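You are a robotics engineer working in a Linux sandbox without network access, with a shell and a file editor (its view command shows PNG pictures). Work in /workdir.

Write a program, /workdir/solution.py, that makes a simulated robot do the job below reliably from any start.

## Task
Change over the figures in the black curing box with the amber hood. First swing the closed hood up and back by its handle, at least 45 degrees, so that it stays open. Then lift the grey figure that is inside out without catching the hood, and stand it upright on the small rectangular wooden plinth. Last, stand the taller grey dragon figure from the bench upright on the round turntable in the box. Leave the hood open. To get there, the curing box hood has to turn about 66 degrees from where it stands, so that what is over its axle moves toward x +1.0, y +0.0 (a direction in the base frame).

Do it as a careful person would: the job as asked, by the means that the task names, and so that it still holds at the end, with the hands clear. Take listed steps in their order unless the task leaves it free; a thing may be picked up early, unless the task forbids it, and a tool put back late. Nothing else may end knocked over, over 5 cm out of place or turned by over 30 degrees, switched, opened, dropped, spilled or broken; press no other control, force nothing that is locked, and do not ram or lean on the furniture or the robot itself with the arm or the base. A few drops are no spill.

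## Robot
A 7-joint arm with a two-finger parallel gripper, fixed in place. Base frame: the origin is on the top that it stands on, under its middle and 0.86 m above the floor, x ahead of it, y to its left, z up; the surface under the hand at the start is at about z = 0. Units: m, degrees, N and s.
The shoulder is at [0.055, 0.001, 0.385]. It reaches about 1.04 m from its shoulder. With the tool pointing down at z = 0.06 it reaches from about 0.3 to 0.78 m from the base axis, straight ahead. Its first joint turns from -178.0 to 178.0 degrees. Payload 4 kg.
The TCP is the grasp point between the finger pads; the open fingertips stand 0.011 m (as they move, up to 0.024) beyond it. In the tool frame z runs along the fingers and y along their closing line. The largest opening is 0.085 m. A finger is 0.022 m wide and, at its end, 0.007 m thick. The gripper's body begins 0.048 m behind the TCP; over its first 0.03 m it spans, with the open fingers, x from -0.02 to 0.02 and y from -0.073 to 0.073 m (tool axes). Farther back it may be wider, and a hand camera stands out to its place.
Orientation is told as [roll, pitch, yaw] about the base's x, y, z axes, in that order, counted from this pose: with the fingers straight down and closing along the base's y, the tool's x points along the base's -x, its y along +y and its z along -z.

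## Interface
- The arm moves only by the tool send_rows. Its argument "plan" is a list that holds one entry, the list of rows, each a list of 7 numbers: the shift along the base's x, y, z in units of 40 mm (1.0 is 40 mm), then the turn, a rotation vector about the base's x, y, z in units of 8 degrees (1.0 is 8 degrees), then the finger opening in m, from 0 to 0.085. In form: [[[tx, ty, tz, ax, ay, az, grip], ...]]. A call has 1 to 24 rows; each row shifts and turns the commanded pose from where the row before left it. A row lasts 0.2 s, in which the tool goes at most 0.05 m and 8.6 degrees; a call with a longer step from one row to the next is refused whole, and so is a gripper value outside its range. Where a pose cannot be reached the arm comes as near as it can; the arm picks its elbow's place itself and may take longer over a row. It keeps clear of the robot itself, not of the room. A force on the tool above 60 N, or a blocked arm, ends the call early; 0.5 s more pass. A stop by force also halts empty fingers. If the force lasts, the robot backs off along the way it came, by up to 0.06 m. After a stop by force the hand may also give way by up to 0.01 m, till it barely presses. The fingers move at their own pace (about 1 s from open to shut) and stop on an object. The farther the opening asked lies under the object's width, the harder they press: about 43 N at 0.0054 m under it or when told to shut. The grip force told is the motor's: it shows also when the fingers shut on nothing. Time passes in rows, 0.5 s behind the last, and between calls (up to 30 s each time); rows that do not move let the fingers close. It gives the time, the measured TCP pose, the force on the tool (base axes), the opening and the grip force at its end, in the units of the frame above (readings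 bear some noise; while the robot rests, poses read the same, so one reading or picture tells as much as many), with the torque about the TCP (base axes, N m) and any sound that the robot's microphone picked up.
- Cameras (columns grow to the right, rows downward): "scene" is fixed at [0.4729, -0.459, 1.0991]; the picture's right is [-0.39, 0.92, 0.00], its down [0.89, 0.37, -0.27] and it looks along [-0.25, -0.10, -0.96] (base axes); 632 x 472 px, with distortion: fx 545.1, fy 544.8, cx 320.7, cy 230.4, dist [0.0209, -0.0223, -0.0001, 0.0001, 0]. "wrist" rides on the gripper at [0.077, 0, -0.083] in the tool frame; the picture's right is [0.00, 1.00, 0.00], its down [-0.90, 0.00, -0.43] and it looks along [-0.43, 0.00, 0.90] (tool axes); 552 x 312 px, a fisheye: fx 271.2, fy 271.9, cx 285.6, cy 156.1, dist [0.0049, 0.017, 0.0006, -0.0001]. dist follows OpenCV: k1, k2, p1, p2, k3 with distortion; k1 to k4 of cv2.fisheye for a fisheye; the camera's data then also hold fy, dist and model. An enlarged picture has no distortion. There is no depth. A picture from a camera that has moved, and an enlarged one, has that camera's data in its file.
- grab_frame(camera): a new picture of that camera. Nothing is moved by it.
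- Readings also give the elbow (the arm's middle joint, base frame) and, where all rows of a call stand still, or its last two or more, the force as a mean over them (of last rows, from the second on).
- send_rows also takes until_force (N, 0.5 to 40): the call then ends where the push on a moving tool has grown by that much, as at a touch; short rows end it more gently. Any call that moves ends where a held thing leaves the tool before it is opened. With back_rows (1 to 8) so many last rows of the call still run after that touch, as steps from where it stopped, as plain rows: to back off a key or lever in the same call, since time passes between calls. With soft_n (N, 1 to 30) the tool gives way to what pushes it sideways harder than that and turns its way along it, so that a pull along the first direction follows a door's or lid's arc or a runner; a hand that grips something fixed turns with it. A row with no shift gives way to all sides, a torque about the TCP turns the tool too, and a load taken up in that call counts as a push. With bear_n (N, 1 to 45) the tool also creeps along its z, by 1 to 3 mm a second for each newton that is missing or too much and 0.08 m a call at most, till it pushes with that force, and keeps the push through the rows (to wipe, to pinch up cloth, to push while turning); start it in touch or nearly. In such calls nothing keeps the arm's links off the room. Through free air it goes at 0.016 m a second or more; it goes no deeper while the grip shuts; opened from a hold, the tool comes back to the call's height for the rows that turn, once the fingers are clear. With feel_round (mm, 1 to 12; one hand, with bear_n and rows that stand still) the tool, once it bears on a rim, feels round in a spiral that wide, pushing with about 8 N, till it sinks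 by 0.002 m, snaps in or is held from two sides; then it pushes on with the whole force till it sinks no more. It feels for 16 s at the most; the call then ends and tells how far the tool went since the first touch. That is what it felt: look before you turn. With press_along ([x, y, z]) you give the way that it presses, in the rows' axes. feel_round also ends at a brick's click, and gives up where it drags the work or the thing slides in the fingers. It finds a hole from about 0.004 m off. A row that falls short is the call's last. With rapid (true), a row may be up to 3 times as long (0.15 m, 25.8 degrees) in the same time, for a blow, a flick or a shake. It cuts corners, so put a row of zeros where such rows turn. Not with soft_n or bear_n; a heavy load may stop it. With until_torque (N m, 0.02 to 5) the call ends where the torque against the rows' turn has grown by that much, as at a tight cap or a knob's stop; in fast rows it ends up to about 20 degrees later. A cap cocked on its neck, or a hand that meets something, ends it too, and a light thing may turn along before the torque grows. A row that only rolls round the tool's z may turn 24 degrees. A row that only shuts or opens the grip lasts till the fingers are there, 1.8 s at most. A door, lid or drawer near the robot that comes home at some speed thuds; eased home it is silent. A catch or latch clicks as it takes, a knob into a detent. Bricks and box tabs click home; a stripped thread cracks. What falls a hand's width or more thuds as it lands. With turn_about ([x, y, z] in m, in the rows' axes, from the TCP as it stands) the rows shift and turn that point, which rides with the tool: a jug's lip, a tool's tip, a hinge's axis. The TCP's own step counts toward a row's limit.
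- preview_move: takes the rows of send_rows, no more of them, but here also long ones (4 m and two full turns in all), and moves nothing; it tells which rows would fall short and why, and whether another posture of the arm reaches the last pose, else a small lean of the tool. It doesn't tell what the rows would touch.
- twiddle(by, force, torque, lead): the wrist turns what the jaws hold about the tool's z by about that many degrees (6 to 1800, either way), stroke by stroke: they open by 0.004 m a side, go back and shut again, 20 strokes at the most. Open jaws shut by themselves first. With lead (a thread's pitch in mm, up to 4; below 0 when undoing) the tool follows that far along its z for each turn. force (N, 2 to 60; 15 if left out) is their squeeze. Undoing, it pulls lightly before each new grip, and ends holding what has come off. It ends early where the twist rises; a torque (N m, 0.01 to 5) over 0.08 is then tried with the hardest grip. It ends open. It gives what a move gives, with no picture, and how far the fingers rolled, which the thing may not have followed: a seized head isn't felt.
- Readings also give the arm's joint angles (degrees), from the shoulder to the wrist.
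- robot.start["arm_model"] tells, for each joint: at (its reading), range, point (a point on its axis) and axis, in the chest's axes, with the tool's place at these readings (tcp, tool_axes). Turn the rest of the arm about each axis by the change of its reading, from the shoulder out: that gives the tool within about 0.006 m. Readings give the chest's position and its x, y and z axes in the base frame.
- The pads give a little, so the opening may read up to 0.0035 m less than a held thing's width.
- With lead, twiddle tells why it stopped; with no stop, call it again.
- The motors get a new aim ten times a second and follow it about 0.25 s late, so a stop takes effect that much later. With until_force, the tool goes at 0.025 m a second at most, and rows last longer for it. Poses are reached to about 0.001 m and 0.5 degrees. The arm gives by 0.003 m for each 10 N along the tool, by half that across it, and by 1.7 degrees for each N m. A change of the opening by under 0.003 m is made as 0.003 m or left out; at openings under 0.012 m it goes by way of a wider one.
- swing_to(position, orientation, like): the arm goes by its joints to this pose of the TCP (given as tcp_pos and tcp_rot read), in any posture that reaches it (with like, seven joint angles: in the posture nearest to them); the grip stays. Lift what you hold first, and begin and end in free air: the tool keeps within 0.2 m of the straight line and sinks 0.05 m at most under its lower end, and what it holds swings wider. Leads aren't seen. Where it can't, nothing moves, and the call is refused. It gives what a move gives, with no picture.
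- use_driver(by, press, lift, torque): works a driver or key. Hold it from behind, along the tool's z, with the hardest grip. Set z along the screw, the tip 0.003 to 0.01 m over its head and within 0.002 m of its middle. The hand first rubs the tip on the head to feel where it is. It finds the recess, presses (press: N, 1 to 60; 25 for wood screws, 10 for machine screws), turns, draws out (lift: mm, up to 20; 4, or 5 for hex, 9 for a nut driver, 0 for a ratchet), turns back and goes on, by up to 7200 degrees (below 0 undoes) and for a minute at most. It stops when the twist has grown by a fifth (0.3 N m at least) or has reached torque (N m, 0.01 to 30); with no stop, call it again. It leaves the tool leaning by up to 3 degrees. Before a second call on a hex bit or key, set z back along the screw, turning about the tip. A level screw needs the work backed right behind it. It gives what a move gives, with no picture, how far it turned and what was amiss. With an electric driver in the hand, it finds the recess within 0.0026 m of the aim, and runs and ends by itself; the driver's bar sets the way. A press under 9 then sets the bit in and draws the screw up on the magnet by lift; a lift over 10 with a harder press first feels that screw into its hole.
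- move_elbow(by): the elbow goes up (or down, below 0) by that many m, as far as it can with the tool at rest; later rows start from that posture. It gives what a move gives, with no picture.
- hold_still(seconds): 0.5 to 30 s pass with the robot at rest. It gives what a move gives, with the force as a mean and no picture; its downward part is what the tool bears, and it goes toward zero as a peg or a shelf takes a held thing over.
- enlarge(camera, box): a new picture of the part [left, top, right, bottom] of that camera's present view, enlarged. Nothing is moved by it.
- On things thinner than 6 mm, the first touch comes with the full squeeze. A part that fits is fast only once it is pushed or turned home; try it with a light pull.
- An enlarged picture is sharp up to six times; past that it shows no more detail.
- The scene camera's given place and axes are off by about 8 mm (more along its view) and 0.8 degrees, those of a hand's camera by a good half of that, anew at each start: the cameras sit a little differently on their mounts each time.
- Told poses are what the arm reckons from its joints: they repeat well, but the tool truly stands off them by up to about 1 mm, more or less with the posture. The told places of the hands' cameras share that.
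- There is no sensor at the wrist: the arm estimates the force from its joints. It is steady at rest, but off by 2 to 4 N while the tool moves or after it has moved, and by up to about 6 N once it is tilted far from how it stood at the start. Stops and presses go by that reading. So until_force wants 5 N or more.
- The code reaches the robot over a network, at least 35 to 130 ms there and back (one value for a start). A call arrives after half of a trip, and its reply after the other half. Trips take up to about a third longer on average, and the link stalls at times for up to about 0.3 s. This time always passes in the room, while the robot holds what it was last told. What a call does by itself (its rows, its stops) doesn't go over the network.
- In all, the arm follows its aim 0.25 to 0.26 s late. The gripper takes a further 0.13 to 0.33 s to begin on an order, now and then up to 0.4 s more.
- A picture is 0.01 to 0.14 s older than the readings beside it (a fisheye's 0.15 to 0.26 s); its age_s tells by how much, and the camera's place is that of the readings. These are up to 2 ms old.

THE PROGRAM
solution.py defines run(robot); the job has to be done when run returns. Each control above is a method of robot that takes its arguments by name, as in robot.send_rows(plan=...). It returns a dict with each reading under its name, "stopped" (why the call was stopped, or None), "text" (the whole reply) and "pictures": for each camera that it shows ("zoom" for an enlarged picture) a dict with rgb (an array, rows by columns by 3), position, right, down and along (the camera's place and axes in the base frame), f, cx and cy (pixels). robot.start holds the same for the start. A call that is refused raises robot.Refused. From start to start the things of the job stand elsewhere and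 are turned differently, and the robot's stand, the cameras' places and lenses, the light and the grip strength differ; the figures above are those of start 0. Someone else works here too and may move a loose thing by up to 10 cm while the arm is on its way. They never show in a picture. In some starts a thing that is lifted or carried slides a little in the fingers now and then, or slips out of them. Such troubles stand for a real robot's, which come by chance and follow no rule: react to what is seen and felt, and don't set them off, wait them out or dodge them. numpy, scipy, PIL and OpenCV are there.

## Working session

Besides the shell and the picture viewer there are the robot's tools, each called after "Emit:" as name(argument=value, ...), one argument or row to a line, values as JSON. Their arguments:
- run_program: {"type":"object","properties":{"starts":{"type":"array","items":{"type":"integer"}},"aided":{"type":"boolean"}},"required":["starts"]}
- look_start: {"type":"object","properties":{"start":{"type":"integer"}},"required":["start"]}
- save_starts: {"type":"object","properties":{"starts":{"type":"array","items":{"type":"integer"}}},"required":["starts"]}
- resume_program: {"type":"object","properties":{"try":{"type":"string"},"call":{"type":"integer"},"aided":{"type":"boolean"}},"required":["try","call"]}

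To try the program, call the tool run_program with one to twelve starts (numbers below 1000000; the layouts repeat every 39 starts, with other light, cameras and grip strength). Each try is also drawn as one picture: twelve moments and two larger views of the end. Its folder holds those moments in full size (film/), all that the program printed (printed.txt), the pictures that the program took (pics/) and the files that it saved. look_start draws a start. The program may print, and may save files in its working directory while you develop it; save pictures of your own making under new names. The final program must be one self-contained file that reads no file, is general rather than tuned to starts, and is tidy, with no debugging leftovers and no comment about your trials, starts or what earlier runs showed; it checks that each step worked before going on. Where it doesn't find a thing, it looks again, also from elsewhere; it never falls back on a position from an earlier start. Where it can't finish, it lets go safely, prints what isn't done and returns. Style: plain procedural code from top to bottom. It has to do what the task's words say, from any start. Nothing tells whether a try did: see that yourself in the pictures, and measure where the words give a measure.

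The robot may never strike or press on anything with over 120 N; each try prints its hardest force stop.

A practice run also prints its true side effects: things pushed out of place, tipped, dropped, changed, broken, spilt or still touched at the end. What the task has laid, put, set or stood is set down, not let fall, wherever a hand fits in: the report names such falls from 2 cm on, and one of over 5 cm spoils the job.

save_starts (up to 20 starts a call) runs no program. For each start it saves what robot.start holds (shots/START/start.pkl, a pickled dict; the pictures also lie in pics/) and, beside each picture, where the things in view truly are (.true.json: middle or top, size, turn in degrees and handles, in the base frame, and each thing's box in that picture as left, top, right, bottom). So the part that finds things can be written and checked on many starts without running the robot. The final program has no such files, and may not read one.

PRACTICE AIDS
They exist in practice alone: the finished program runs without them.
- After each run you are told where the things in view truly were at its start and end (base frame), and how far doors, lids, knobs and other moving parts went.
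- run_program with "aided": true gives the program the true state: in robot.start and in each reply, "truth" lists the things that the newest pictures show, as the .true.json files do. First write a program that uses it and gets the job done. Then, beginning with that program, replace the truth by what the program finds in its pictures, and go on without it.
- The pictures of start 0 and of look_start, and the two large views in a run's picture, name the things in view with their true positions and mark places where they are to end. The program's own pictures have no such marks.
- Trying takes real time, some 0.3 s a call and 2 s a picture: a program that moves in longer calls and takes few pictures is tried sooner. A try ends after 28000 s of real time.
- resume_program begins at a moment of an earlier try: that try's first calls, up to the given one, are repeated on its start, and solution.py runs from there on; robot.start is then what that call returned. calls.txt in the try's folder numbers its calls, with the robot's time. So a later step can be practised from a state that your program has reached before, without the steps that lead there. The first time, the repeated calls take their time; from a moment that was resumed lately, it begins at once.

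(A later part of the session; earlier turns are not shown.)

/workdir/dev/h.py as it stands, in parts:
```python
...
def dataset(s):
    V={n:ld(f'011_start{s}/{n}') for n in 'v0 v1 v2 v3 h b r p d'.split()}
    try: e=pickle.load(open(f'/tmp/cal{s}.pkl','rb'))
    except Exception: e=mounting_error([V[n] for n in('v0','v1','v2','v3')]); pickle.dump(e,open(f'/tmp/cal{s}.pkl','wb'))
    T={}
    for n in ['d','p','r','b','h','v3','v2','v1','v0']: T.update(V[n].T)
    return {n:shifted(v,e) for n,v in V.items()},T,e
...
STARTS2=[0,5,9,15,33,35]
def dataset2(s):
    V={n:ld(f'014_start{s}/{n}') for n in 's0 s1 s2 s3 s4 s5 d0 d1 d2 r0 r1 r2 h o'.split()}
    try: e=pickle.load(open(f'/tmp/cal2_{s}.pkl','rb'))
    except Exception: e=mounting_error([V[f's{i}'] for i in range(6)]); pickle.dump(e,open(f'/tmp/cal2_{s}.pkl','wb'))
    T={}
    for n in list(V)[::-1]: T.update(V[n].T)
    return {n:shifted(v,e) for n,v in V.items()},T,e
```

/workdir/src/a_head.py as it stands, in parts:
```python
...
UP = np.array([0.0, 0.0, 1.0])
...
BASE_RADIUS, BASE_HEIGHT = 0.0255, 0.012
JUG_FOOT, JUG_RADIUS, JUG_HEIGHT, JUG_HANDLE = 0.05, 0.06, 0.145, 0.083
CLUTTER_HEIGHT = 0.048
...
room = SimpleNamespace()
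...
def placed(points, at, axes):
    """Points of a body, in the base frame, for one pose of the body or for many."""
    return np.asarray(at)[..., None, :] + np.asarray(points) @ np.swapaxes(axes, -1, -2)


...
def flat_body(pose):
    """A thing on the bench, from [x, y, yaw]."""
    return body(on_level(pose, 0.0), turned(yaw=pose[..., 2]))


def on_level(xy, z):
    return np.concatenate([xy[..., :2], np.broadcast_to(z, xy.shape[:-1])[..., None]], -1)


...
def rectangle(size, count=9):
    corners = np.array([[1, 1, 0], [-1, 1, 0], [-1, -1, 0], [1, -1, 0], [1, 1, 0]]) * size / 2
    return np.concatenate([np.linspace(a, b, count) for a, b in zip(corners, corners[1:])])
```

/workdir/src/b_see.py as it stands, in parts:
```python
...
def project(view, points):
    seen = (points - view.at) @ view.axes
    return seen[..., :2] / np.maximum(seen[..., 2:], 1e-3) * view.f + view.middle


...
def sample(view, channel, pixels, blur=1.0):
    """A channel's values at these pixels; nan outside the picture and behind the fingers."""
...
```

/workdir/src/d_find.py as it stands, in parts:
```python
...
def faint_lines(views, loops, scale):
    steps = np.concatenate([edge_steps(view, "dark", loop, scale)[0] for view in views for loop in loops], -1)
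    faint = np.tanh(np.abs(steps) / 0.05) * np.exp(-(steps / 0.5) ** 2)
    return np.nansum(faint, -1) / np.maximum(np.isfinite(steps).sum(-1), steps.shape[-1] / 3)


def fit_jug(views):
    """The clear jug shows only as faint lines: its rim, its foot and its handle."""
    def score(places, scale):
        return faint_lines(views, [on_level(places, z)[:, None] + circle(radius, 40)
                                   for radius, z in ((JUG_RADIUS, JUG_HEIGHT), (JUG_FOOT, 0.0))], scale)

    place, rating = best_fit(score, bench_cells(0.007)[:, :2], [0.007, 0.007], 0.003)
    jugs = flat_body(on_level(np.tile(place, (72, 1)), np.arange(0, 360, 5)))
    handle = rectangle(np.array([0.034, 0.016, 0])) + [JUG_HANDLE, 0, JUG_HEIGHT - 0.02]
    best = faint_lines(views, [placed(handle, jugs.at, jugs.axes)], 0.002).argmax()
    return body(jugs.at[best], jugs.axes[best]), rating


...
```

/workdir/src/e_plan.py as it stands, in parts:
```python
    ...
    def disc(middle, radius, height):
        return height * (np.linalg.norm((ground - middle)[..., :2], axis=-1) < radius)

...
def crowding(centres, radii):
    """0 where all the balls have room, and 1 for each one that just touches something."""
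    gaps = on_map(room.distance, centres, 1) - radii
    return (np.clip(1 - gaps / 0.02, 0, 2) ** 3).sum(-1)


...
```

```bash
cd /workdir; cat src/e_plan.py src/f_job.py
```

```text
# ---------------------------------------------------------------- planning

def tilt_of(thing):
    return np.degrees(np.arccos(np.clip(thing.axes[..., 2, 2], -1, 1)))


def spine(figure):
    return figure.at + np.outer([0.1, 0.45, 0.8], figure.axes[:, 2]) * figure.height


def map_room(moving):
    """Map the floor to carry over, and how far each place is from all but the moving figure."""
    cells, ground = map_cells()
    x, y = cells[..., 0], cells[..., 1]

    def disc(middle, radius, height):
        return height * (np.linalg.norm((ground - middle)[..., :2], axis=-1) < radius)

    known = within(ground, room.plinth, PLINTH_SIZE + 0.03)
    for point in np.concatenate([spine(figure) for figure in room.figures]):
        known |= disc(point, 0.042, True)
    button, post = placed([BUTTON, LAMP_POST], room.box.at, room.box.axes)
    room.clutter &= ~known
    low = np.max([level(ground), CLUTTER_HEIGHT * room.clutter, disc(button, 0.014, BUTTON[2])], 0)
    tall = [disc(post, 0.012, LAMP_POST[2])]
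    tall += [height * ((x > front) & (y > right) & (y < left)) for front, right, left, height in MACHINES]
    tall += [disc(point, 0.033, point[2] + 0.025) for figure in room.figures if figure is not moving
             for point in spine(figure)]
    if room.jug is not None:
        tall += [disc(room.jug.at, JUG_RADIUS + 0.003, JUG_HEIGHT),
                 disc(room.jug.at + JUG_HANDLE * room.jug.axes[:, 0], 0.02, JUG_HEIGHT)]
    heights = CELL[2] * np.arange(80)
    solid = heights <= np.max([low, *tall], 0)[..., None] + 0.001
    near = (x > -0.1) & (np.abs(y) < 0.12)
    inside = local(ground[near][:, None] + np.outer(heights, UP), hood_at(room.box, room.hood_angle))
    solid[near] |= (np.abs(inside - HOOD_SIZE[2] / 2 * UP) < HOOD_SIZE / 2 + 0.002).all(-1)
    room.distance = distance_transform_edt(~solid, CELL)
    room.floor = maximum_filter(low, footprint=np.hypot(*np.mgrid[-7:8, -7:8]) < 7.1)


def on_map(table, points, order):
    index = np.moveaxis((local(points, room.box) - CORNER) / CELL, -1, 0)
    return map_coordinates(table, index[:table.ndim], order=order, mode="nearest")


def crowding(centres, radii):
    """0 where all the balls have room, and 1 for each one that just touches something."""
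    gaps = on_map(room.distance, centres, 1) - radii
    return (np.clip(1 - gaps / 0.02, 0, 2) ** 3).sum(-1)


def strain(poses):
    """0 for poses that the arm takes with ease, and over 1 near its limits."""
    span = np.linalg.norm(backed(poses, WRIST_BACK)[..., :3] - hand.shoulder, axis=-1)
    twist = np.abs(poses[..., 5] - bearing(poses) - 180)
    excess = [(span - 0.68) / 0.025, (0.35 - span) / 0.04, (twist - 158) / 10]
    return (np.maximum(excess, 0) ** 2).sum(0)


def way_in(poses):
    """From above, down to the stand-off, then along the fingers to the pose."""
    return [raised(backed(poses, STAND_OFF), 0.06), backed(poses, STAND_OFF), backed(poses, STAND_OFF / 2), poses]


def stance_cost(poses):
    way = np.array(way_in(poses))
    return (crowding(placed(HAND[:, :3], way[..., :3], tool_axes(way)), HAND[:, 3]) + strain(way)).max(0)


def in_tool(figure, pose):
    tool = tool_axes(pose)
    return body((figure.at - pose[:3]) @ tool, tool.T @ figure.axes)


def set_down_poses(held, pose, spots):
    """Poses that stand the held figure on one of the spots, with their costs, best first."""
    axis = tool_axes(pose) @ held.axes[:, 2]
    tilt = np.degrees(np.arccos(axis[2].clip(-1, 1)))
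    choices = grid(np.arange(len(spots)), np.arange(0, 360, 5 if len(spots) == 1 else 15) + pose[5],
                   np.unique(np.minimum([0, 8, 16, 26], tilt)))
    spot, yaw, lean = spots[choices[:, 0].astype(int)], choices[:, 1], choices[:, 2]
    righting = Rotation.from_rotvec(np.outer(tilt - lean, unit(np.cross(axis, UP))), degrees=True).as_matrix()
    angles = on_level(angles_of(righting @ tool_axes(pose)), yaw)
    foot = on_level(spot, level(spot) + BASE_RADIUS * np.sin(np.radians(lean)))
    poses = pose_of(foot - tool_axes(np.c_[foot, angles]) @ held.at, angles)
    cost = (stance_cost(poses) + (lean / 16) ** 2 + 0.003 * np.abs(poses - pose)[:, 3:].sum(1)
            + 2 * np.linalg.norm(poses[:, :2] - pose[:2], axis=1))
    order = np.argsort(cost)
    return poses[order], cost[order]


def free_spots():
    spots = bench_cells(0.05)
    clear = (on_map(room.floor, spots[:, None] + circle(0.03, 8), 0).max(1) == 0)
    return spots[clear & (on_map(room.distance, spots + 0.08 * UP, 1) > 0.07)]


def grasp_poses(figure, spots):
    """Poses to take the figure in, with their costs, best first."""
    grip = figure.at + figure.grip_height * figure.axes[:, 2]
    if tilt_of(figure) < 45:
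        yaw, lean = grid(np.arange(0, 360, 4), figure.tilt + np.arange(-14, 15, 7)).T
        facing = np.degrees(np.arctan2(figure.axes[1, 0], figure.axes[0, 0]))
        cost = np.min([np.minimum((((facing - yaw - turn + 180) % 360 - 180) / 22) ** 2, 3) + 0.6 * rank
                       for turn, rank in figure.grip_turns], 0) + ((lean - figure.tilt) / 16) ** 2
    else:
        heading = np.degrees(np.arctan2(figure.axes[1, 2], figure.axes[0, 2]))
        yaw, lean = grid([heading, heading + 180], np.arange(-50, 51, 10)).T
        grip[2] = figure.at[2] - BASE_RADIUS + 0.025
        cost = (lean / 60) ** 2
    poses = backed(pose_of(grip, np.c_[0 * yaw, -lean, yaw]), 0.005)
    cost = cost + stance_cost(poses)
    best = np.argsort(cost)[:20]
    cost = cost[best] + [set_down_poses(in_tool(figure, pose), pose, spots)[1][0] for pose in poses[best]]
    return poses[best][np.argsort(cost)], np.sort(cost)


def carry_way(figure, held, ends):
    """The cheapest way to just over one of the end poses: on to a place with room, turn there, then on.

    The figure keeps as low as the things under it and beside the hand allow.
    """
    rim = placed(circle(BASE_RADIUS, 8), held.at, held.axes)
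    core = held.at + np.outer([0.45, 0.8], held.axes[:, 2]) * figure.height
    balls = np.concatenate([HAND, np.c_[rim + 0.006 * held.axes[:, 2], [0.0] * 8], np.c_[core, [0.026] * 2]])
    start, ends = (np.concatenate([p[..., :3] + tool_axes(p) @ held.at, p[..., 3:]], -1) for p in (hand.pose, ends))
    turning = np.concatenate([bench_cells(0.075), [start[:3]], ends[:1, :3]])
    nodes = np.tile(start, (len(turning), len(ends), 4, 1))
    nodes[:, :, 2:] = ends[:, None]
    nodes[:, :, 1:3, :3] = turning[:, None, None]
    way = np.concatenate([np.linspace(nodes[:, :, k], nodes[:, :, k + 1], 16, axis=2) for k in range(3)], 2)
    way = way.reshape(-1, 48, 6)
    tools = tool_axes(way)
    floor = on_map(room.floor, way[..., :3], 0)
    lowest = np.minimum(placed(rim, 0 * UP, tools)[..., 2].min(-1), placed(core, 0 * UP, tools)[..., 2].min(-1) - 0.026)
    way[..., :3] = on_level(way[..., :2] - (tools @ held.at)[..., :2], floor + CARRY_GAP - lowest)
    lifts = np.array([0, 0.012, 0.03, 0.05, 0.075, 0.11, 0.15])
    centres = placed(balls[:, :3], way[..., :3], tools)
    costs = np.stack([0.25 * crowding(centres + lift * UP, balls[:, 3]) + lift for lift in lifts], -1)
    way[..., 2] += lifts[costs.argmin(-1)]
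    lengths = (np.linalg.norm(np.gradient(way[..., :3], axis=1), axis=-1)
               + 0.001 * np.abs(np.gradient(way[..., 3:], axis=1)).sum(-1))
    total = ((0.05 + costs.min(-1) + 0.5 * floor + 0.1 * strain(way)) * lengths).sum(1)
    best = total.argmin()
    way = way[best]
    apart = np.linalg.norm(way[:, None, :2] - way[:, :2], axis=-1) + 0.001 * np.abs(way[:, None, 3:] - way[:, 3:]).sum(-1)
    way[:, 2] = (way[:, 2] - 3 * np.maximum(apart - 0.012, 0)).max(1)
    log("way", round(total[best], 3), turning[best // len(ends)].round(2), way[-1].round(3), "top", way[:, 2].max().round(3), "worst", costs[best].min(-1).max().round(2))
    progress = np.cumsum(lengths[best])
    kept = np.diff((progress[-1] - progress) // 0.016, append=-1) != 0
    return np.concatenate([[np.r_[hand.pose[:2], way[0, 2], hand.pose[3:]]], way[kept]])


# ---------------------------------------------------------------- the job

def box_pose(pose):
    return pose_of(room.box.at + room.box.axes @ pose[:3], np.add(pose[3:], room.box_yaw * UP))


def is_at(pose, slack=0.005):
    gap = np.abs(hand.pose - pose)
    return gap[:3].max() < slack and gap[3:].max() < 4


def high(pose):
    return raised(pose, max(0.0, TRAVEL_HEIGHT - pose[2]))


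def travel_way(pose):
    """Up, across and down. Wide turns are made upright over the middle of the bench."""
    way = [high(hand.pose), high(pose), pose]
    if abs(pose[5] - hand.pose[5]) > 100:
        way[1:1] = [np.r_[box_pose(REST)[:5], yaw] for yaw in (hand.pose[5], pose[5])]
    return way


def travel(pose):
    for _ in range(2):
        if not move(*travel_way(pose)):
            return
    raise RuntimeError("the arm's way is blocked")


def in_reach(poses):
    poses = np.array([hand.pose, *poses])
    poses = poses[np.unique(np.linspace(0, len(poses) - 1, 25).round().astype(int))]
    return "every row is in reach" in hand.robot.preview_move(plan=[rows_along(poses)])["text"]


def look_from(poses):
    views = []
    for pose in poses:
        travel(box_pose(pose))
        views.append(take_view())
    return views


def set_box(pose):
    room.box, room.box_yaw = flat_body(pose), pose[2]


def rough_box():
    """Look for the box with the scene camera, then with the wrist camera from round the robot."""
    rows, columns = hand.robot.start["pictures"]["scene"]["rgb"].shape[:2]
    for swing in (0, -35, -35, 35, 35, 35, 35):
        if swing:
            toward = bearing(hand.pose) + swing
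            move(pose_of(turned(yaw=toward) @ [0.42, 0, 0.5], [0, -10, toward + 15]))
        scene = make_view(hand.robot.enlarge(camera="scene", box=[0, 0, columns, rows])["pictures"]["zoom"])
        found = spot_box(scene) or spot_box(take_view())
        if found:
            return found[0]
    raise RuntimeError("the curing box was not found")


def find_box():
    """Place the box exactly, and learn from the same views how the wrist camera sits."""
    for _ in range(2):
        rough = rough_box()
        set_box(rough)
        hand.lens.error = np.zeros(6)
        views = look_from(BENCH_LOOKS + BOX_LOOKS)
        hand.lens.error = mounting_error(views)
        pose, rating = fit_box([shifted(view, hand.lens.error) for view in views], rough)
        log("box", pose.round(3), round(rating, 2), (hand.lens.error * 1000).round())
        if rating > 0.6:
            return set_box(pose)
    raise RuntimeError("the curing box was not seen clearly")


def hood_is_open():
    for poses in ([HOOD_LOOK], [BOX_LOOKS[-1], BENCH_LOOKS[-1], HOOD_LOOK]):
        room.hood_angle, rating = fit_hood(look_from(poses))
        log("hood", round(room.hood_angle, 1), round(rating, 2))
        if rating > 0.45:
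            return room.hood_angle > HOOD_OPEN
    raise RuntimeError("the hood was not seen clearly")


def handle_pose(angle):
    """The hand comes from the side, so that one attitude serves the whole swing."""
    tool = room.box.axes @ turned(pitch=-22) @ turned(roll=-41) @ turned(yaw=90) * [-1, 1, -1]
    bar = room.box.at + room.box.axes @ (HINGE + turned(pitch=angle) @ (HANDLE - HINGE))
    return backed(pose_of(bar, angles_of(tool)), 0.015)


def open_hood():
    for _ in range(4):
        if hood_is_open():
            return
        angle = room.hood_angle if room.hood_angle > 3 else 0.0
        grasp = handle_pose(angle)
        hand.grip = 0.028
        travel(backed(grasp, 0.075))
        move(grasp, step=0.01, until_force=8)
        if is_at(grasp):
            set_grip(0.0)
            if 0.003 < hand.width < 0.012:
                move(*[handle_pose(a) for a in np.linspace(angle, HOOD_SWING, 25)[1:]])
            set_grip(0.018)
        move(backed(hand.pose, 0.06), step=0.015)
        move(box_pose((-0.065, 0.1, 0.32, 0, 0, 0)) * [1, 1, 1, 0, 0, 0] + grasp * [0, 0, 0, 1, 1, 1])
        set_grip(OPEN)
    if not hood_is_open():
        raise RuntimeError("the hood would not open")


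def survey_bench():
    """Find the plinth, the jug and the small things in the way, and give the views."""
    views = []
    for poses in (BENCH_LOOKS, BOX_LOOKS + [np.add(pose, [0.04, -0.04, -0.03, 0, 0, 15]) for pose in BENCH_LOOKS]):
        views += look_from(poses)
        room.plinth, rating = fit_plinth(views, bench_cells(0.012))
        log("plinth", room.plinth.at.round(3), round(rating, 2))
        if rating > 0.52:
            jug, rating = fit_jug(views)
            log("jug", jug.at.round(3), jug.axes[:2, 0].round(1), round(rating, 2))
            room.jug = jug if rating > 0.5 else None
            room.clutter = find_clutter(views)
            return views
    raise RuntimeError("the plinth was not found")


def look_down(place):
    """Three close views from above, for stereo. Over the box they keep before the raised hood."""
    place = on_level(place, level(place))
    under_hood = within(place, room.box, BOX_SIZE, BOX_MIDDLE) * np.clip(local(place, room.box)[0] + 0.06, 0, 0.1)
    views = []
    for offset in circle(0.033, 3):
        travel(pose_above(place - under_hood * room.box.axes[:, 0]) + np.r_[offset, 0, 0, 0])
        views.append(take_view(place + 0.03 * UP, 0.14))
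    return views


def find_figure(figure):
    """Look where the figure is expected, then ever farther from there."""
    expected = spine(figure)[1]
    places = placed(grid([-0.42, -0.28, -0.14, 0.0], np.arange(-0.28, 0.4, 0.14), [0.0]), room.box.at, room.box.axes)
    places = places[(local(places, room.box)[:, 0] < -0.1) | within(places, room.box, BOX_SIZE, BOX_MIDDLE)]
    for place in [expected, *places[np.argsort(np.linalg.norm(places - expected, axis=1))]]:
        found = fit_figure(figure, look_down(place), place, 0.075)
        if found and np.linalg.norm((found.at - place)[:2]) > 0.06:
            place = found.at + 0.04 * found.axes[:, 2]
            found = fit_figure(figure, look_down(place), place, 0.05)
        if found:
            figure.at, figure.axes = found.at, found.axes
            return
    raise RuntimeError(f"the {figure.name} was not found")


def first_guess(views):
    """Where the bench's views show a round black base."""
    def score(places, scale):
        return base_match(views, on_level(places, 0.0), np.eye(3), scale)

    return on_level(best_fit(score, bench_cells(0.006)[:, :2], [0.006, 0.006], 0.004)[0], 0.0)


def has_moved(figure):
    """A last look from the stand-off. Only a light ground shows the black base well enough."""
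    if level(figure.at) >= BOX_SIZE[2]:
        return False
    view = take_view(figure.at, 0.08)
    feet = on_level(grid(*around(figure.at, 0.006, 0.002)), figure.at[2])
    rating = base_match([view], feet, figure.axes, 0.002).max()
    log("last look", round(rating, 2))
    return rating < 0.3 and tilt_of(figure) < 45


def is_holding():
    return hand.grip == 0 and hand.width > 0.004 and hand.squeeze > 5


def let_go():
    set_grip(OPEN)
    move(backed(hand.pose, STAND_OFF), step=0.015)


def pick_up(figure, spots):
    """Grip the figure and lift it a little. Says whether it is held."""
    poses, costs = grasp_poses(figure, spots)
    fresh = [k for k, pose in enumerate(poses) if costs[k] < 25 and not any(
        np.abs((pose - failed) * [1000, 1000, 1000, 1, 1, 1]).max() < 10 for failed in figure.failed)]
    grasp = next((poses[k] for k in fresh if in_reach(travel_way(way_in(poses[k])[0]) + way_in(poses[k]))), None)
    if grasp is None:
        raise RuntimeError(f"there is no room to take the {figure.name}")
    log("grasp", grasp.round(3), costs[:2].round(2), costs[[np.array_equal(p, grasp) for p in poses]].round(2))
    travel(way_in(grasp)[0])
    if move(backed(grasp, STAND_OFF), step=0.02) or has_moved(figure):
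        return False
    figure.failed.append(grasp)
    move(grasp, step=0.008, until_force=7)
    if is_at(grasp):
        set_grip(0.0)
        log("closed", hand.width, hand.squeeze)
        if is_holding():
            return True
    let_go()
    return False


def touch_down(height):
    """Lower the hand until what it holds bears on something, which is expected at this height."""
    for _ in range(2):
        move(raised(hand.pose, height - hand.pose[2] - 0.06), step=0.0025, until_force=6)
        log("touch", round(1000 * (hand.pose[2] - height)), hand.width)
        if hand.pose[2] < height + 0.005 or not is_holding():
            break


def carry(figure, spots):
    """Carry the gripped figure to one of the spots, looking at it on the way, and set it down."""
    held = in_tool(figure, hand.pose)
    move(raised(hand.pose, CARRY_GAP), step=0.007)
    for stops_left in range(7, -1, -1):
        view = take_view()
        tool = tool_axes(hand.pose)
        figure.at, figure.axes = hand.pose[:3] + tool @ held.at, tool @ held.axes
        log("at", hand.pose.round(3), hand.width, round(hand.squeeze))
        if not is_holding():
            return let_go()
        if not within(figure.at, room.box, BOX_SIZE + 0.04, BOX_MIDDLE):
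            seen = fit_held(view, figure)
            if seen:
                figure.at, figure.axes = seen.at, seen.axes
                held = in_tool(figure, hand.pose)
            if spots is None and figure is room.figures[0]:
                follow_plinth(view, figure)
        ends = set_down_poses(held, hand.pose, goal_of(figure) if spots is None else spots)[0]
        gaps = np.abs(ends[:8] - hand.pose)
        there = (gaps[:, :2].max(1) < 0.006) & (gaps[:, 3:].max(1) < 9)
        if there.any() or not stops_left:
            break
        ways = (carry_way(figure, held, ends[k:k + 3]) for k in range(0, 24, 3))
        way = next((way for way in ways if in_reach(way)), None)
        if way is None:
            break
        gone = np.cumsum(np.linalg.norm(np.diff(way[:, :2], axis=0, prepend=way[:1, :2]), axis=1))
        stopped = move(*way[gone <= (gone[-1] if gone[-1] < 0.22 else min(0.6 * gone[-1], 0.25))], step=0.03)
        if stopped: log("STOP", stopped[:60])
    touch_down(ends[there.argmax(), 2] if there.any() else hand.pose[2] - figure.at[2] + level(figure.at))
    figure.failed.clear()
    let_go()


def follow_plinth(view, figure):
    plinth, rating = fit_plinth([view], grid(*around(room.plinth.at, 0.11, 0.012), [0.0]))
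    log("plinth now", (1000 * (plinth.at - room.plinth.at)).round(), round(rating, 2))
    if rating > 0.55 and np.linalg.norm(plinth.at - room.plinth.at) > 0.008:
        room.plinth = plinth
        map_room(figure)


def goal_of(figure):
    return np.array([room.plinth.at if figure is room.figures[0] else room.box.at])


def is_placed(figure):
    return tilt_of(figure) < 10 and np.linalg.norm((figure.at - goal_of(figure)[0])[:2]) < 0.016


def put_in_place(figure):
    """Move the figure until a look shows it upright in its place. If it has fallen, stand it up first."""
    for tries_left in range(7, -1, -1):
        find_figure(figure)
        if is_placed(figure):
            return
        if tries_left:
            map_room(figure)
            spots = free_spots() if tilt_of(figure) > 45 else None
            if pick_up(figure, goal_of(figure) if spots is None else spots):
                carry(figure, spots)
            survey_bench()
    raise RuntimeError(f"the {figure.name} could not be set in its place")


def run(robot):
    begin(robot)
    to_do = ["open the hood", "stand the robot figure on the plinth", "stand the dragon on the turntable"]
    try:
        find_box()
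        open_hood()
        to_do.pop(0)
        views = survey_bench()
        robot_figure = SimpleNamespace(**ROBOT, at=room.box.at, axes=np.eye(3), failed=[])
        dragon = SimpleNamespace(**DRAGON, at=first_guess(views), axes=np.eye(3), failed=[])
        room.figures = [robot_figure, dragon]
        find_figure(dragon)
        for figure in room.figures:
            put_in_place(figure)
            to_do.pop(0)
        travel(box_pose(REST))
    except (RuntimeError, robot.Refused) as problem:
        print(f"Stopped, since {problem}. Not done: {'; '.join(to_do)}.")
```

```bash
cd /workdir; cat dev/mk.sh dev/dbg.py dev/h.py dev/t12.py
```

```text
#!/bin/sh
cd /workdir; cat src/[a-z]_*.py dev/dbg.py "$@" > solution.py; python3 -m pyflakes solution.py 2>/dev/null; python3 -c "import ast;ast.parse(open('solution.py').read())"; wc -l solution.py

# ---- dev only
import pickle, time as _time
_L=[]
def log(*a):
    _L.append(' '.join(str(x.tolist() if isinstance(x,np.ndarray) else x) for x in a)); open('log.txt','w').write('\n'.join(_L)+'\n')
def truth(r): return {t['name']:t for t in r.get('truth',[])}
def _wrap(robot):
    class W:
        start=robot.start; Refused=robot.Refused; n=0; name=None; last=None; t=0; calls=0
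        def __getattr__(s,k): s.calls+=1; return getattr(robot,k)
        def send_rows(s,**k):
            s.calls+=1; r=robot.send_rows(**k); s.t=r['t']; s.q=r['joint angles']; s.elbow=r['elbow']
            if r['stopped'] and 'as was asked' not in r['stopped']: log('  !stop',s.calls,r['stopped'][:90],r['tcp_pos'],r['force'])
            if r['elbow'][2]<0.55: log('  !elbow',r['elbow'],r['joint angles'])
            return r
        def preview_move(s,**k):
            s.calls+=1; r=robot.preview_move(**k)
            if 'every row is in reach' not in r['text']: log('  !preview',r['text'][:200].replace('\n',' '))
            return r
        def enlarge(s,**k):
            s.calls+=1; r=robot.enlarge(**k); s.last=r
            if k['camera']=='wrist': r['p']=hand.pose[:3].copy(); r['R']=tool_axes(hand.pose); r['width']=hand.width; r['err']=hand.lens.error
            s.n+=1; pickle.dump(r,open(f'{s.name or "z%03d"%s.n}.pkl','wb')); s.name=None
            T=truth(r); log(f'    z{s.n:03d} call {s.calls} t {s.t}',*[f"{n[4]} {T[n]['centre']} yaw {T[n]['yaw']} tilt {T[n]['tilt']} foot {T[n]['foot_top_z'][0]}" for n in ('raw robot casting','raw dragon casting') if n in T and hand.grip==0])
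            return r
    return W()
_run=run
def run(robot):
    np.set_printoptions(suppress=True); _run(_wrap(robot)); log('end',hand.robot.t)
import sys,pickle,glob,time,numpy as np,cv2
src=''.join(open(f).read() for f in sorted(glob.glob('/workdir/src/[a-z]_*.py')))
exec(compile(src,'src','exec'),globals())
log=lambda *a:None
STARTS=[0,1,3,5,9,12,14,15,26,33,35,36]
R0=np.diag([-1.,1,-1])
def ld(path):
    r=pickle.load(open(f'/workdir/runs/{path}.pkl','rb')); v=make_view(r['pictures']['zoom']); v.T={t['name']:t for t in r.get('truth',[])}
    if 'p' in r: mask_fingers(v,r['p'],r['R'],r['width']); v.p=r['p']; v.R=r['R']
    return v
_c={}
def dataset(s):
    V={n:ld(f'011_start{s}/{n}') for n in 'v0 v1 v2 v3 h b r p d'.split()}
    try: e=pickle.load(open(f'/tmp/cal{s}.pkl','rb'))
    except Exception: e=mounting_error([V[n] for n in('v0','v1','v2','v3')]); pickle.dump(e,open(f'/tmp/cal{s}.pkl','wb'))
    T={}
    for n in ['d','p','r','b','h','v3','v2','v1','v0']: T.update(V[n].T)
    return {n:shifted(v,e) for n,v in V.items()},T,e
def mm(v): return np.round(1000*np.asarray(v),1)
def draw(v,P,col=(0,255,0),im=None):
    if im is None: im=np.ascontiguousarray((255*(v.rgb[:,:,::-1]/255.)**0.7).astype(np.uint8))
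    for u in project(v,np.reshape(P,(-1,3))):
        if np.abs(u).max()<5000: cv2.circle(im,(int(round(u[0])),int(round(u[1]))),1,col,-1)
    return im
def mont(ims,cols,W=None):
    if W: ims=[cv2.resize(i,(W,W*i.shape[0]//i.shape[1]),interpolation=cv2.INTER_AREA) for i in ims]
    ims=list(ims)
    while len(ims)%cols: ims.append(np.zeros_like(ims[0]))
    cv2.imwrite('/workdir/dev/v.png',np.vstack([np.hstack(ims[i:i+cols]) for i in range(0,len(ims),cols)]))
STARTS2=[0,5,9,15,33,35]
def dataset2(s):
    V={n:ld(f'014_start{s}/{n}') for n in 's0 s1 s2 s3 s4 s5 d0 d1 d2 r0 r1 r2 h o'.split()}
    try: e=pickle.load(open(f'/tmp/cal2_{s}.pkl','rb'))
    except Exception: e=mounting_error([V[f's{i}'] for i in range(6)]); pickle.dump(e,open(f'/tmp/cal2_{s}.pkl','wb'))
    T={}
    for n in list(V)[::-1]: T.update(V[n].T)
    return {n:shifted(v,e) for n,v in V.items()},T,e
from h import *
V,T,e=dataset2(9); y0=T['curing box hood']['pivot'][1]; ims=[]; c=np.array([0.146,y0+0.325,0])
for n in ('s0','s1','s2','s3'):
    v=V[n]; v.rgb=cv2.resize(v.rgb,None,fx=3,fy=3,interpolation=cv2.INTER_CUBIC); v.f*=3; v.middle=v.middle*3+1
    im=draw(v,np.r_[circle(0.06,40)+c+0.145*UP,circle(0.05,40)+c]); 
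    im=draw(v,[c+[0,-r,z] for r in (0.06,0.07,0.08,0.09,0.1,0.11) for z in (0.04,0.08,0.125)],(0,0,255),im)
    u=project(v,c+[0,-0.04,0.09]).astype(int); im=cv2.copyMakeBorder(im,300,300,300,300,0); ims.append(im[u[1]:u[1]+600,u[0]:u[0]+600])
mont(ims,4,400)
```

```bash
cd /workdir/dev; sed -i "s/for n in ('s0','s1','s2','s3')/for n in ('s0','s1','s4')/; s/mont(ims,4,400)/mont(ims,3,520)/" t12.py; python3 t12.py
```

```text
(no output)
```

View /workdir/dev/v.png

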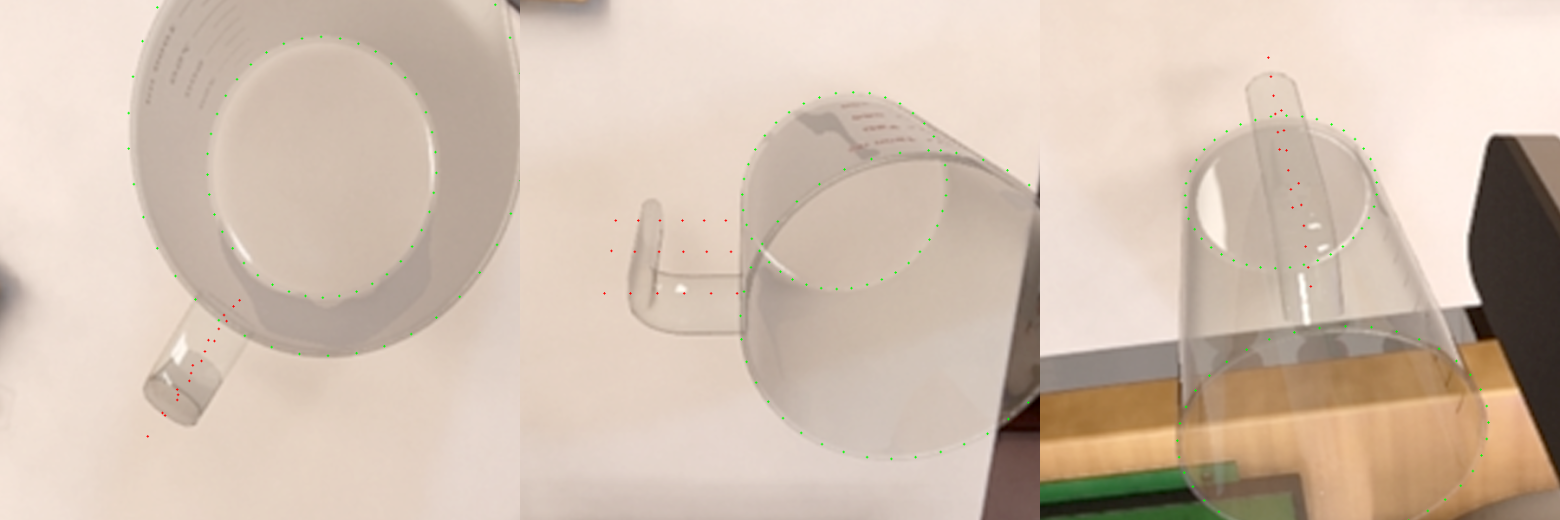

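```bash
cd /workdir/dev; cat > t13.py <<'E'
from h import *
for s in STARTS2+[-1,-3,-12,-14,-26,-36]:
    if s>=0: V,T,e=dataset2(s); views=[V[f's{i}'] for i in range(4)]
    else: V,T,e=dataset(-s); views=[V[f'v{i}'] for i in range(4)]
    y0=T['curing box hood']['pivot'][1]; c=np.array([0.145,y0+0.325,0])
    ang=np.arange(0,360,2.)
    jugs=flat_body(on_level(np.tile(c[:2],(len(ang),1)),ang))
    out=[]
    for hw in (0.008,0.009,0.010):
        edge=np.concatenate([np.linspace([0.065,hw,0.13],[0.095,hw,0.13],10),np.linspace([0.099,hw,0.12],[0.095,hw,0.03],10)])
        loop=np.concatenate([edge,edge[::-1]*[1,-1,1]])
        pts=placed(loop,jugs.at,jugs.axes)
        ridge=np.concatenate([sample(v,'dark',project(v,pts),0.7)-sample(v,'dark',project(v,pts),3) for v in views],-1)
        sc=np.nansum(np.tanh(ridge/0.015)*np.exp(-(ridge/0.1)**2),-1)/np.maximum(np.isfinite(ridge).sum(-1),ridge.shape[-1]/3)
        b=sc.argmax(); o=sc[np.abs((ang-ang[b]+180)%360-180)>20].max()
        sc2=faint_lines(views,[pts],0.002); b2=sc2.argmax()
        out.append((ang[b],round(sc[b],2),round(o,2),ang[b2]))
    print(s,[tuple(float(x) for x in o) for o in out])
E
python3 t13.py
```

```text
0 [(270.0, 0.21, 0.11, 270.0), (260.0, 0.15, 0.11, 270.0), (270.0, 0.15, 0.07, 270.0)]
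5 [(268.0, 0.3, 0.01, 270.0), (268.0, 0.3, 0.07, 270.0), (270.0, 0.36, 0.05, 270.0)]
9 [(270.0, 0.12, 0.1, 272.0), (272.0, 0.21, 0.14, 272.0), (262.0, 0.12, 0.06, 272.0)]
15 [(270.0, 0.26, 0.08, 270.0), (270.0, 0.4, 0.08, 270.0), (268.0, 0.31, 0.11, 270.0)]
33 [(270.0, 0.08, 0.02, 64.0), (270.0, 0.09, 0.04, 270.0), (270.0, 0.07, 0.04, 270.0)]
35 [(268.0, 0.28, 0.05, 270.0), (268.0, 0.31, 0.06, 270.0), (270.0, 0.32, 0.06, 270.0)]
-1 [(270.0, 0.28, 0.13, 266.0), (268.0, 0.27, 0.15, 270.0), (268.0, 0.26, 0.13, 270.0)]
-3 [(272.0, 0.22, 0.13, 274.0), (270.0, 0.3, 0.1, 272.0), (270.0, 0.32, 0.13, 272.0)]
-12 [(272.0, 0.35, 0.1, 272.0), (270.0, 0.44, 0.12, 272.0), (270.0, 0.47, 0.1, 272.0)]
-14 [(268.0, 0.3, 0.11, 272.0), (270.0, 0.37, 0.14, 272.0), (270.0, 0.49, 0.15, 270.0)]
-26 [(270.0, 0.19, 0.12, 270.0), (270.0, 0.27, 0.13, 270.0), (270.0, 0.35, 0.1, 270.0)]
-36 [(272.0, 0.3, 0.12, 272.0), (270.0, 0.32, 0.13, 272.0), (270.0, 0.4, 0.1, 272.0)]
```

```bash
cd /workdir; python3 - <<'E'
import re
p='src/d_find.py'; s=open(p).read()
s=s.replace("""    jugs = flat_body(on_level(np.tile(place, (72, 1)), np.arange(0, 360, 5)))
    handle = rectangle(np.array([0.034, 0.016, 0])) + [JUG_HANDLE, 0, JUG_HEIGHT - 0.02]
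    best = faint_lines(views, [placed(handle, jugs.at, jugs.axes)], 0.002).argmax()
""","""    jugs = flat_body(on_level(np.tile(place, (180, 1)), np.arange(0, 360, 2)))
    edge = np.concatenate([np.linspace(a, b, 10) for a, b in zip(JUG_HANDLE, JUG_HANDLE[1:])])
    handle = np.concatenate([edge, edge[::-1] * [1, -1, 1]])
    best = faint_lines(views, [placed(handle, jugs.at, jugs.axes)], 0.002).argmax()
""")
open(p,'w').write(s)
p='src/a_head.py'; s=open(p).read()
s=s.replace("JUG_FOOT, JUG_RADIUS, JUG_HEIGHT, JUG_HANDLE = 0.05, 0.06, 0.145, 0.083","JUG_FOOT, JUG_RADIUS, JUG_HEIGHT = 0.05, 0.06, 0.145\nJUG_HANDLE = np.array([[0.065, 0.0095, 0.13], [0.098, 0.0095, 0.128], [0.095, 0.0095, 0.03]])")
open(p,'w').write(s)
p='src/e_plan.py'; s=open(p).read()
s=s.replace("disc(room.jug.at + JUG_HANDLE * room.jug.axes[:, 0], 0.02, JUG_HEIGHT)]","disc(room.jug.at + 0.085 * room.jug.axes[:, 0], 0.02, JUG_HEIGHT - 0.01)]")
s=s.replace("0.25 * crowding(centres + lift * UP, balls[:, 3]) + lift for lift in lifts]","0.25 * crowding(centres + lift * UP, balls[:, 3]) + lift + 10 * lift ** 2 for lift in lifts]")
open(p,'w').write(s)
E
dev/mk.sh
```

```text
1052 solution.py
```

Emit:
run_program(
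  starts=[1],
  aided=true,
)

```text
start 1: the program ran to its end; ended at 224 s after 160 calls; force stops 0; side effects: none; picture: runs/015_start1/film.png
truly, at the start (base frame, m): curing box hood middle [0.464, -0.64, 0.125], turned to -0.0 degrees (shut 0.0, open 85.0); statue plinth middle [0.061, -0.551, 0.013], turned -75.0 degrees; raw dragon casting middle [0.185, -0.478, 0.053], turned -42.0 degrees; resin casting manual middle [0.533, -0.014, 0.455], turned -90.0 degrees; turntable manual middle [0.54, 0.004, 0.455], turned -90.0 degrees; bright paint pot middle [0.652, -0.32, 0.583], turned -115.0 degrees; drum tuning manual middle [0.537, 0.022, 0.455], turned -90.0 degrees; bright paint pot middle [0.652, -0.363, 0.583], turned -78.0 degrees; bright paint pot middle [0.652, -0.406, 0.583], turned -91.0 degrees; patch wiring manual middle [0.542, 0.04, 0.455], turned -90.0 degrees; ultrasonic bath time knob middle [0.39, -0.31, 0.109], turned to 0.0 degrees (shut 0.0, open 60.0); room acoustics manual middle [0.532, 0.058, 0.455], turned -90.0 degrees; bright paint pot middle [0.652, -0.449, 0.583], turned -104.0 degrees; ultrasonic bath start button middle [0.392, -0.365, 0.103], slid to -0.0 (shut 0.0, open 0.002); mic placement manual middle [0.532, 0.076, 0.455], turned -90.0 degrees; bright paint pot middle [0.652, -0.492, 0.583], turned -67.0 degrees
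truly, at the end (base frame, m): curing box hood middle [0.603, -0.64, 0.158], turned to 70.8 degrees (shut 0.0, open 85.0); raw robot casting middle [0.052, -0.547, 0.061], turned -4.0 degrees; statue plinth middle [0.061, -0.551, 0.013], turned -75.0 degrees; raw dragon casting middle [0.464, -0.642, 0.101], turned -19.0 degrees; curing box turntable top top [0.465, -0.64, 0.048], turned -103.0 degrees; water jug middle [0.145, -0.33, 0.073], turned -90.0 degrees; curing box start button middle [0.32, -0.57, 0.043], slid to -0.0 (shut 0.0, open 0.002); ultrasonic bath start button middle [0.392, -0.365, 0.103], slid to -0.0 (shut 0.0, open 0.002); ultrasonic bath time knob middle [0.39, -0.31, 0.109], turned to 0.0 degrees (shut 0.0, open 60.0); bright paint pot middle [0.245, -0.77, 0.023], turned 0.0 degrees; cleaning tank middle [0.52, -0.37, 0.118], turned 0.0 degrees; curing box turntable middle [0.465, -0.64, 0.045], turned to 13.5 degrees (shut 0.0, open 360.0); sponge middle [0.025, -0.77, 0.016]
truly, parts that move: curing box hood turns from 0 (shut) to 85 (open) degrees: -0 at the start, -0 to 72.8 on the way, 70.8 at the end; ultrasonic bath time knob turns from 0 (shut) to 60 (open) degrees: 0 at the start, 0 to 0 on the way, 0 at the end; ultrasonic bath start button slides from 0 (shut) to 2 (open) mm: -0 at the start, -0 to -0 on the way, -0 at the end; curing box start button slides from 0 (shut) to 2 (open) mm: -0 at the start, -0 to -0 on the way, -0 at the end; paint mixer shake button slides from 0 (shut) to 2 (open) mm: -0 at the start, -0 to -0 on the way, -0 at the end; badge press lever turns from 0 (shut) to 35 (open) degrees: -0 at the start, -0 to -0 on the way, -0 at the end; paint mixer spinning cup turns from 0 (shut) to 360 (open) degrees: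 0 at the start, 0 to 0 on the way, 0 at the end; badge press ram slides from 0 (shut) to 87 (open) mm: -0 at the start, -0 to -0 on the way, -0 at the end
```

```bash
cd /workdir; cat runs/015_start1/log.txt | cut -c1-200
```

```text
    z001 call 1 t 0
    z002 call 4 t 3.2
    z003 call 7 t 6.2
    z004 call 10 t 9.6
    z005 call 13 t 13.8
    z006 call 16 t 18.6
    z007 call 19 t 23.4
box [0.464, -0.641, -0.2] 0.92 [2.0, -4.0, -1.0, -1.0, 7.0, -6.0]
    z008 call 22 t 28.3
hood 0.6 0.84
    z009 call 33 t 57.2
hood 71.7 0.65
    z010 call 36 t 60.4
    z011 call 39 t 63.4
    z012 call 42 t 66.6
    z013 call 45 t 70.7
plinth [0.06, -0.551, 0.0] 0.88
jug [0.144, -0.316, 0.0] [0.0, -1.0] 0.79
    z014 call 48 t 76.1
    z015 call 51 t 78.5
    z016 call 54 t 81.4
fit dragon False [0.184, -0.479, -38.55] 1.53 0.79
    z017 call 57 t 86.6
    z018 call 60 t 89.5
    z019 call 63 t 92.5
fit robot figure False [0.459, -0.626, -5.25] 0.83 0.71
grasp [0.456, -0.626, 0.097, 0.0, -38.0, -4.0] [0.81, 0.83] [0.81]
  !elbow [0.184, -0.3752, 0.5301] [-70.9, 69.8, 1.3, 57.2, -50.8, 48.9, -79.6]
  !elbow [0.1841, -0.3751, 0.5309] [-70.9, 69.6, 1.3, 57.3, -50.8, 48.9, -79.6]
closed 0.0164 27.2
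  !elbow [0.184, -0.3711, 0.5391] [-70.8, 68.4, 1.6, 57.6, -50.5, 49.7, -80.4]
  !elbow [0.184, -0.3709, 0.54] [-70.8, 68.4, 1.7, 57.6, -50.5, 49.8, -80.5]
    z020 call 71 t 107.4 r [0.454, -0.625, 0.097] yaw -3.0 tilt 0 foot 0.06 d [0.185, -0.478, 0.053] yaw -42.0 tilt 0 foot 0.0
at [0.456, -0.626, 0.111, 0.0, -38.0, -4.2] 0.0164 27
way 0.03 [0.21, -0.63, 0.0] [0.059, -0.551, 0.09, 0.0, -38.0, -4.2] top 0.113 worst 0.0
  !elbow [0.0312, -0.3932, 0.5331] [-93.5, 69.4, 0.1, 65.7, -47.7, 56.0, -58.7]
  !elbow [0.03, -0.3931, 0.5331] [-93.5, 69.4, 0.1, 65.8, -47.7, 56.0, -58.6]
    z021 call 75 t 113.8 r [0.222, -0.627, 0.036] yaw -4.0 tilt 0 foot 0.0 d [0.185, -0.478, 0.053] yaw -42.0 tilt 0 foot 0.0
at [0.212, -0.626, 0.066, 0.2, -37.7, -3.9] 0.0164 26
held [9.0, -3.0, -14.0, -2.0, -3.0] 0.65
plinth now [121.0, -16.0, 0.0] 0.1
way 0.012 [0.21, -0.63, 0.0] [0.053, -0.551, 0.104, 2.146, -34.953, -3.9] top 0.104 worst 0.0
    z022 call 79 t 120.0 r [0.062, -0.55, 0.074] yaw -3.0 tilt 3 foot 0.036 d [0.185, -0.478, 0.053] yaw -42.0 tilt 0 foot 0.0
at [0.054, -0.551, 0.104, 2.1, -34.9, -4.0] 0.0164 26
held [12.0, -1.0, 8.0, 3.0, -3.0] 0.57
plinth now [0.0, -1.0, 0.0] 0.73
way 0.002 [0.07, -0.55, 0.05] [0.045, -0.546, 0.097, -1.646, -31.875, -4.0] top 0.098 worst 0.0
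    z023 call 83 t 123.3 r [0.051, -0.547, 0.067] yaw -5.0 tilt 6 foot 0.027 d [0.185, -0.478, 0.053] yaw -42.0 tilt 0 foot 0.0
at [0.045, -0.546, 0.097, -1.8, -31.9, -4.0] 0.0164 27
held [0.0, 0.0, -0.0, 1.0, 1.0] 0.64
plinth now [-1.0, -1.0, 0.0] 0.69
touch 10 0.0164
touch 10 0.0164
    z024 call 90 t 134.4
    z025 call 93 t 137.2
    z026 call 96 t 141.1
    z027 call 99 t 145.2
plinth [0.06, -0.551, 0.0] 0.84
jug [0.144, -0.317, 0.0] [-0.0, -1.0] 0.78
    z028 call 102 t 149.2
    z029 call 105 t 151.4
    z030 call 108 t 153.6
fit robot figure False [0.05, -0.548, -3.45] 1.36 0.7
    z031 call 111 t 158.1
    z032 call 114 t 160.3
    z033 call 117 t 162.5
fit dragon False [0.184, -0.479, 321.3] 1.5 0.79
grasp [0.182, -0.477, 0.083, 0.0, -25.0, -36.0] [1.43, 1.54] [1.43]
    z034 call 122 t 170.5
last look 0.67
closed 0.0312 25.4
    z035 call 127 t 178.5 d [0.186, -0.484, 0.067] yaw -30.0 tilt 1 foot 0.014
at [0.182, -0.478, 0.097, 0.0, -25.0, -36.2] 0.0312 25
held [-0.0, -6.0, 2.0, -2.0, -1.0] 0.68
way 0.025 [0.18, -0.48, 0.02] [0.463, -0.637, 0.144, 0.71, -22.967, -26.2] top 0.144 worst 0.01
    z036 call 131 t 183.7 d [0.337, -0.568, 0.112] yaw -19.0 tilt 2 foot 0.057
at [0.333, -0.564, 0.142, 0.6, -23.1, -26.2] 0.0312 25
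way 0.011 [0.46, -0.64, 0.05] [0.463, -0.637, 0.144, 0.6, -23.1, -26.2] top 0.144 worst 0.0
    z037 call 135 t 188.4 d [0.466, -0.642, 0.114] yaw -19.0 tilt 2 foot 0.059
at [0.462, -0.638, 0.144, 0.6, -23.1, -26.2] 0.0312 24
touch 3 0.0312
    z038 call 141 t 199.0
    z039 call 144 t 202.2
    z040 call 147 t 206.1
    z041 call 150 t 210.3
plinth [0.06, -0.552, 0.0] 0.84
jug [0.144, -0.315, 0.0] [0.0, -1.0] 0.8
    z042 call 153 t 215.2
    z043 call 156 t 217.5
    z044 call 159 t 219.8
fit dragon False [0.465, -0.644, -12.75] 0.94 0.75
end 223.9
```

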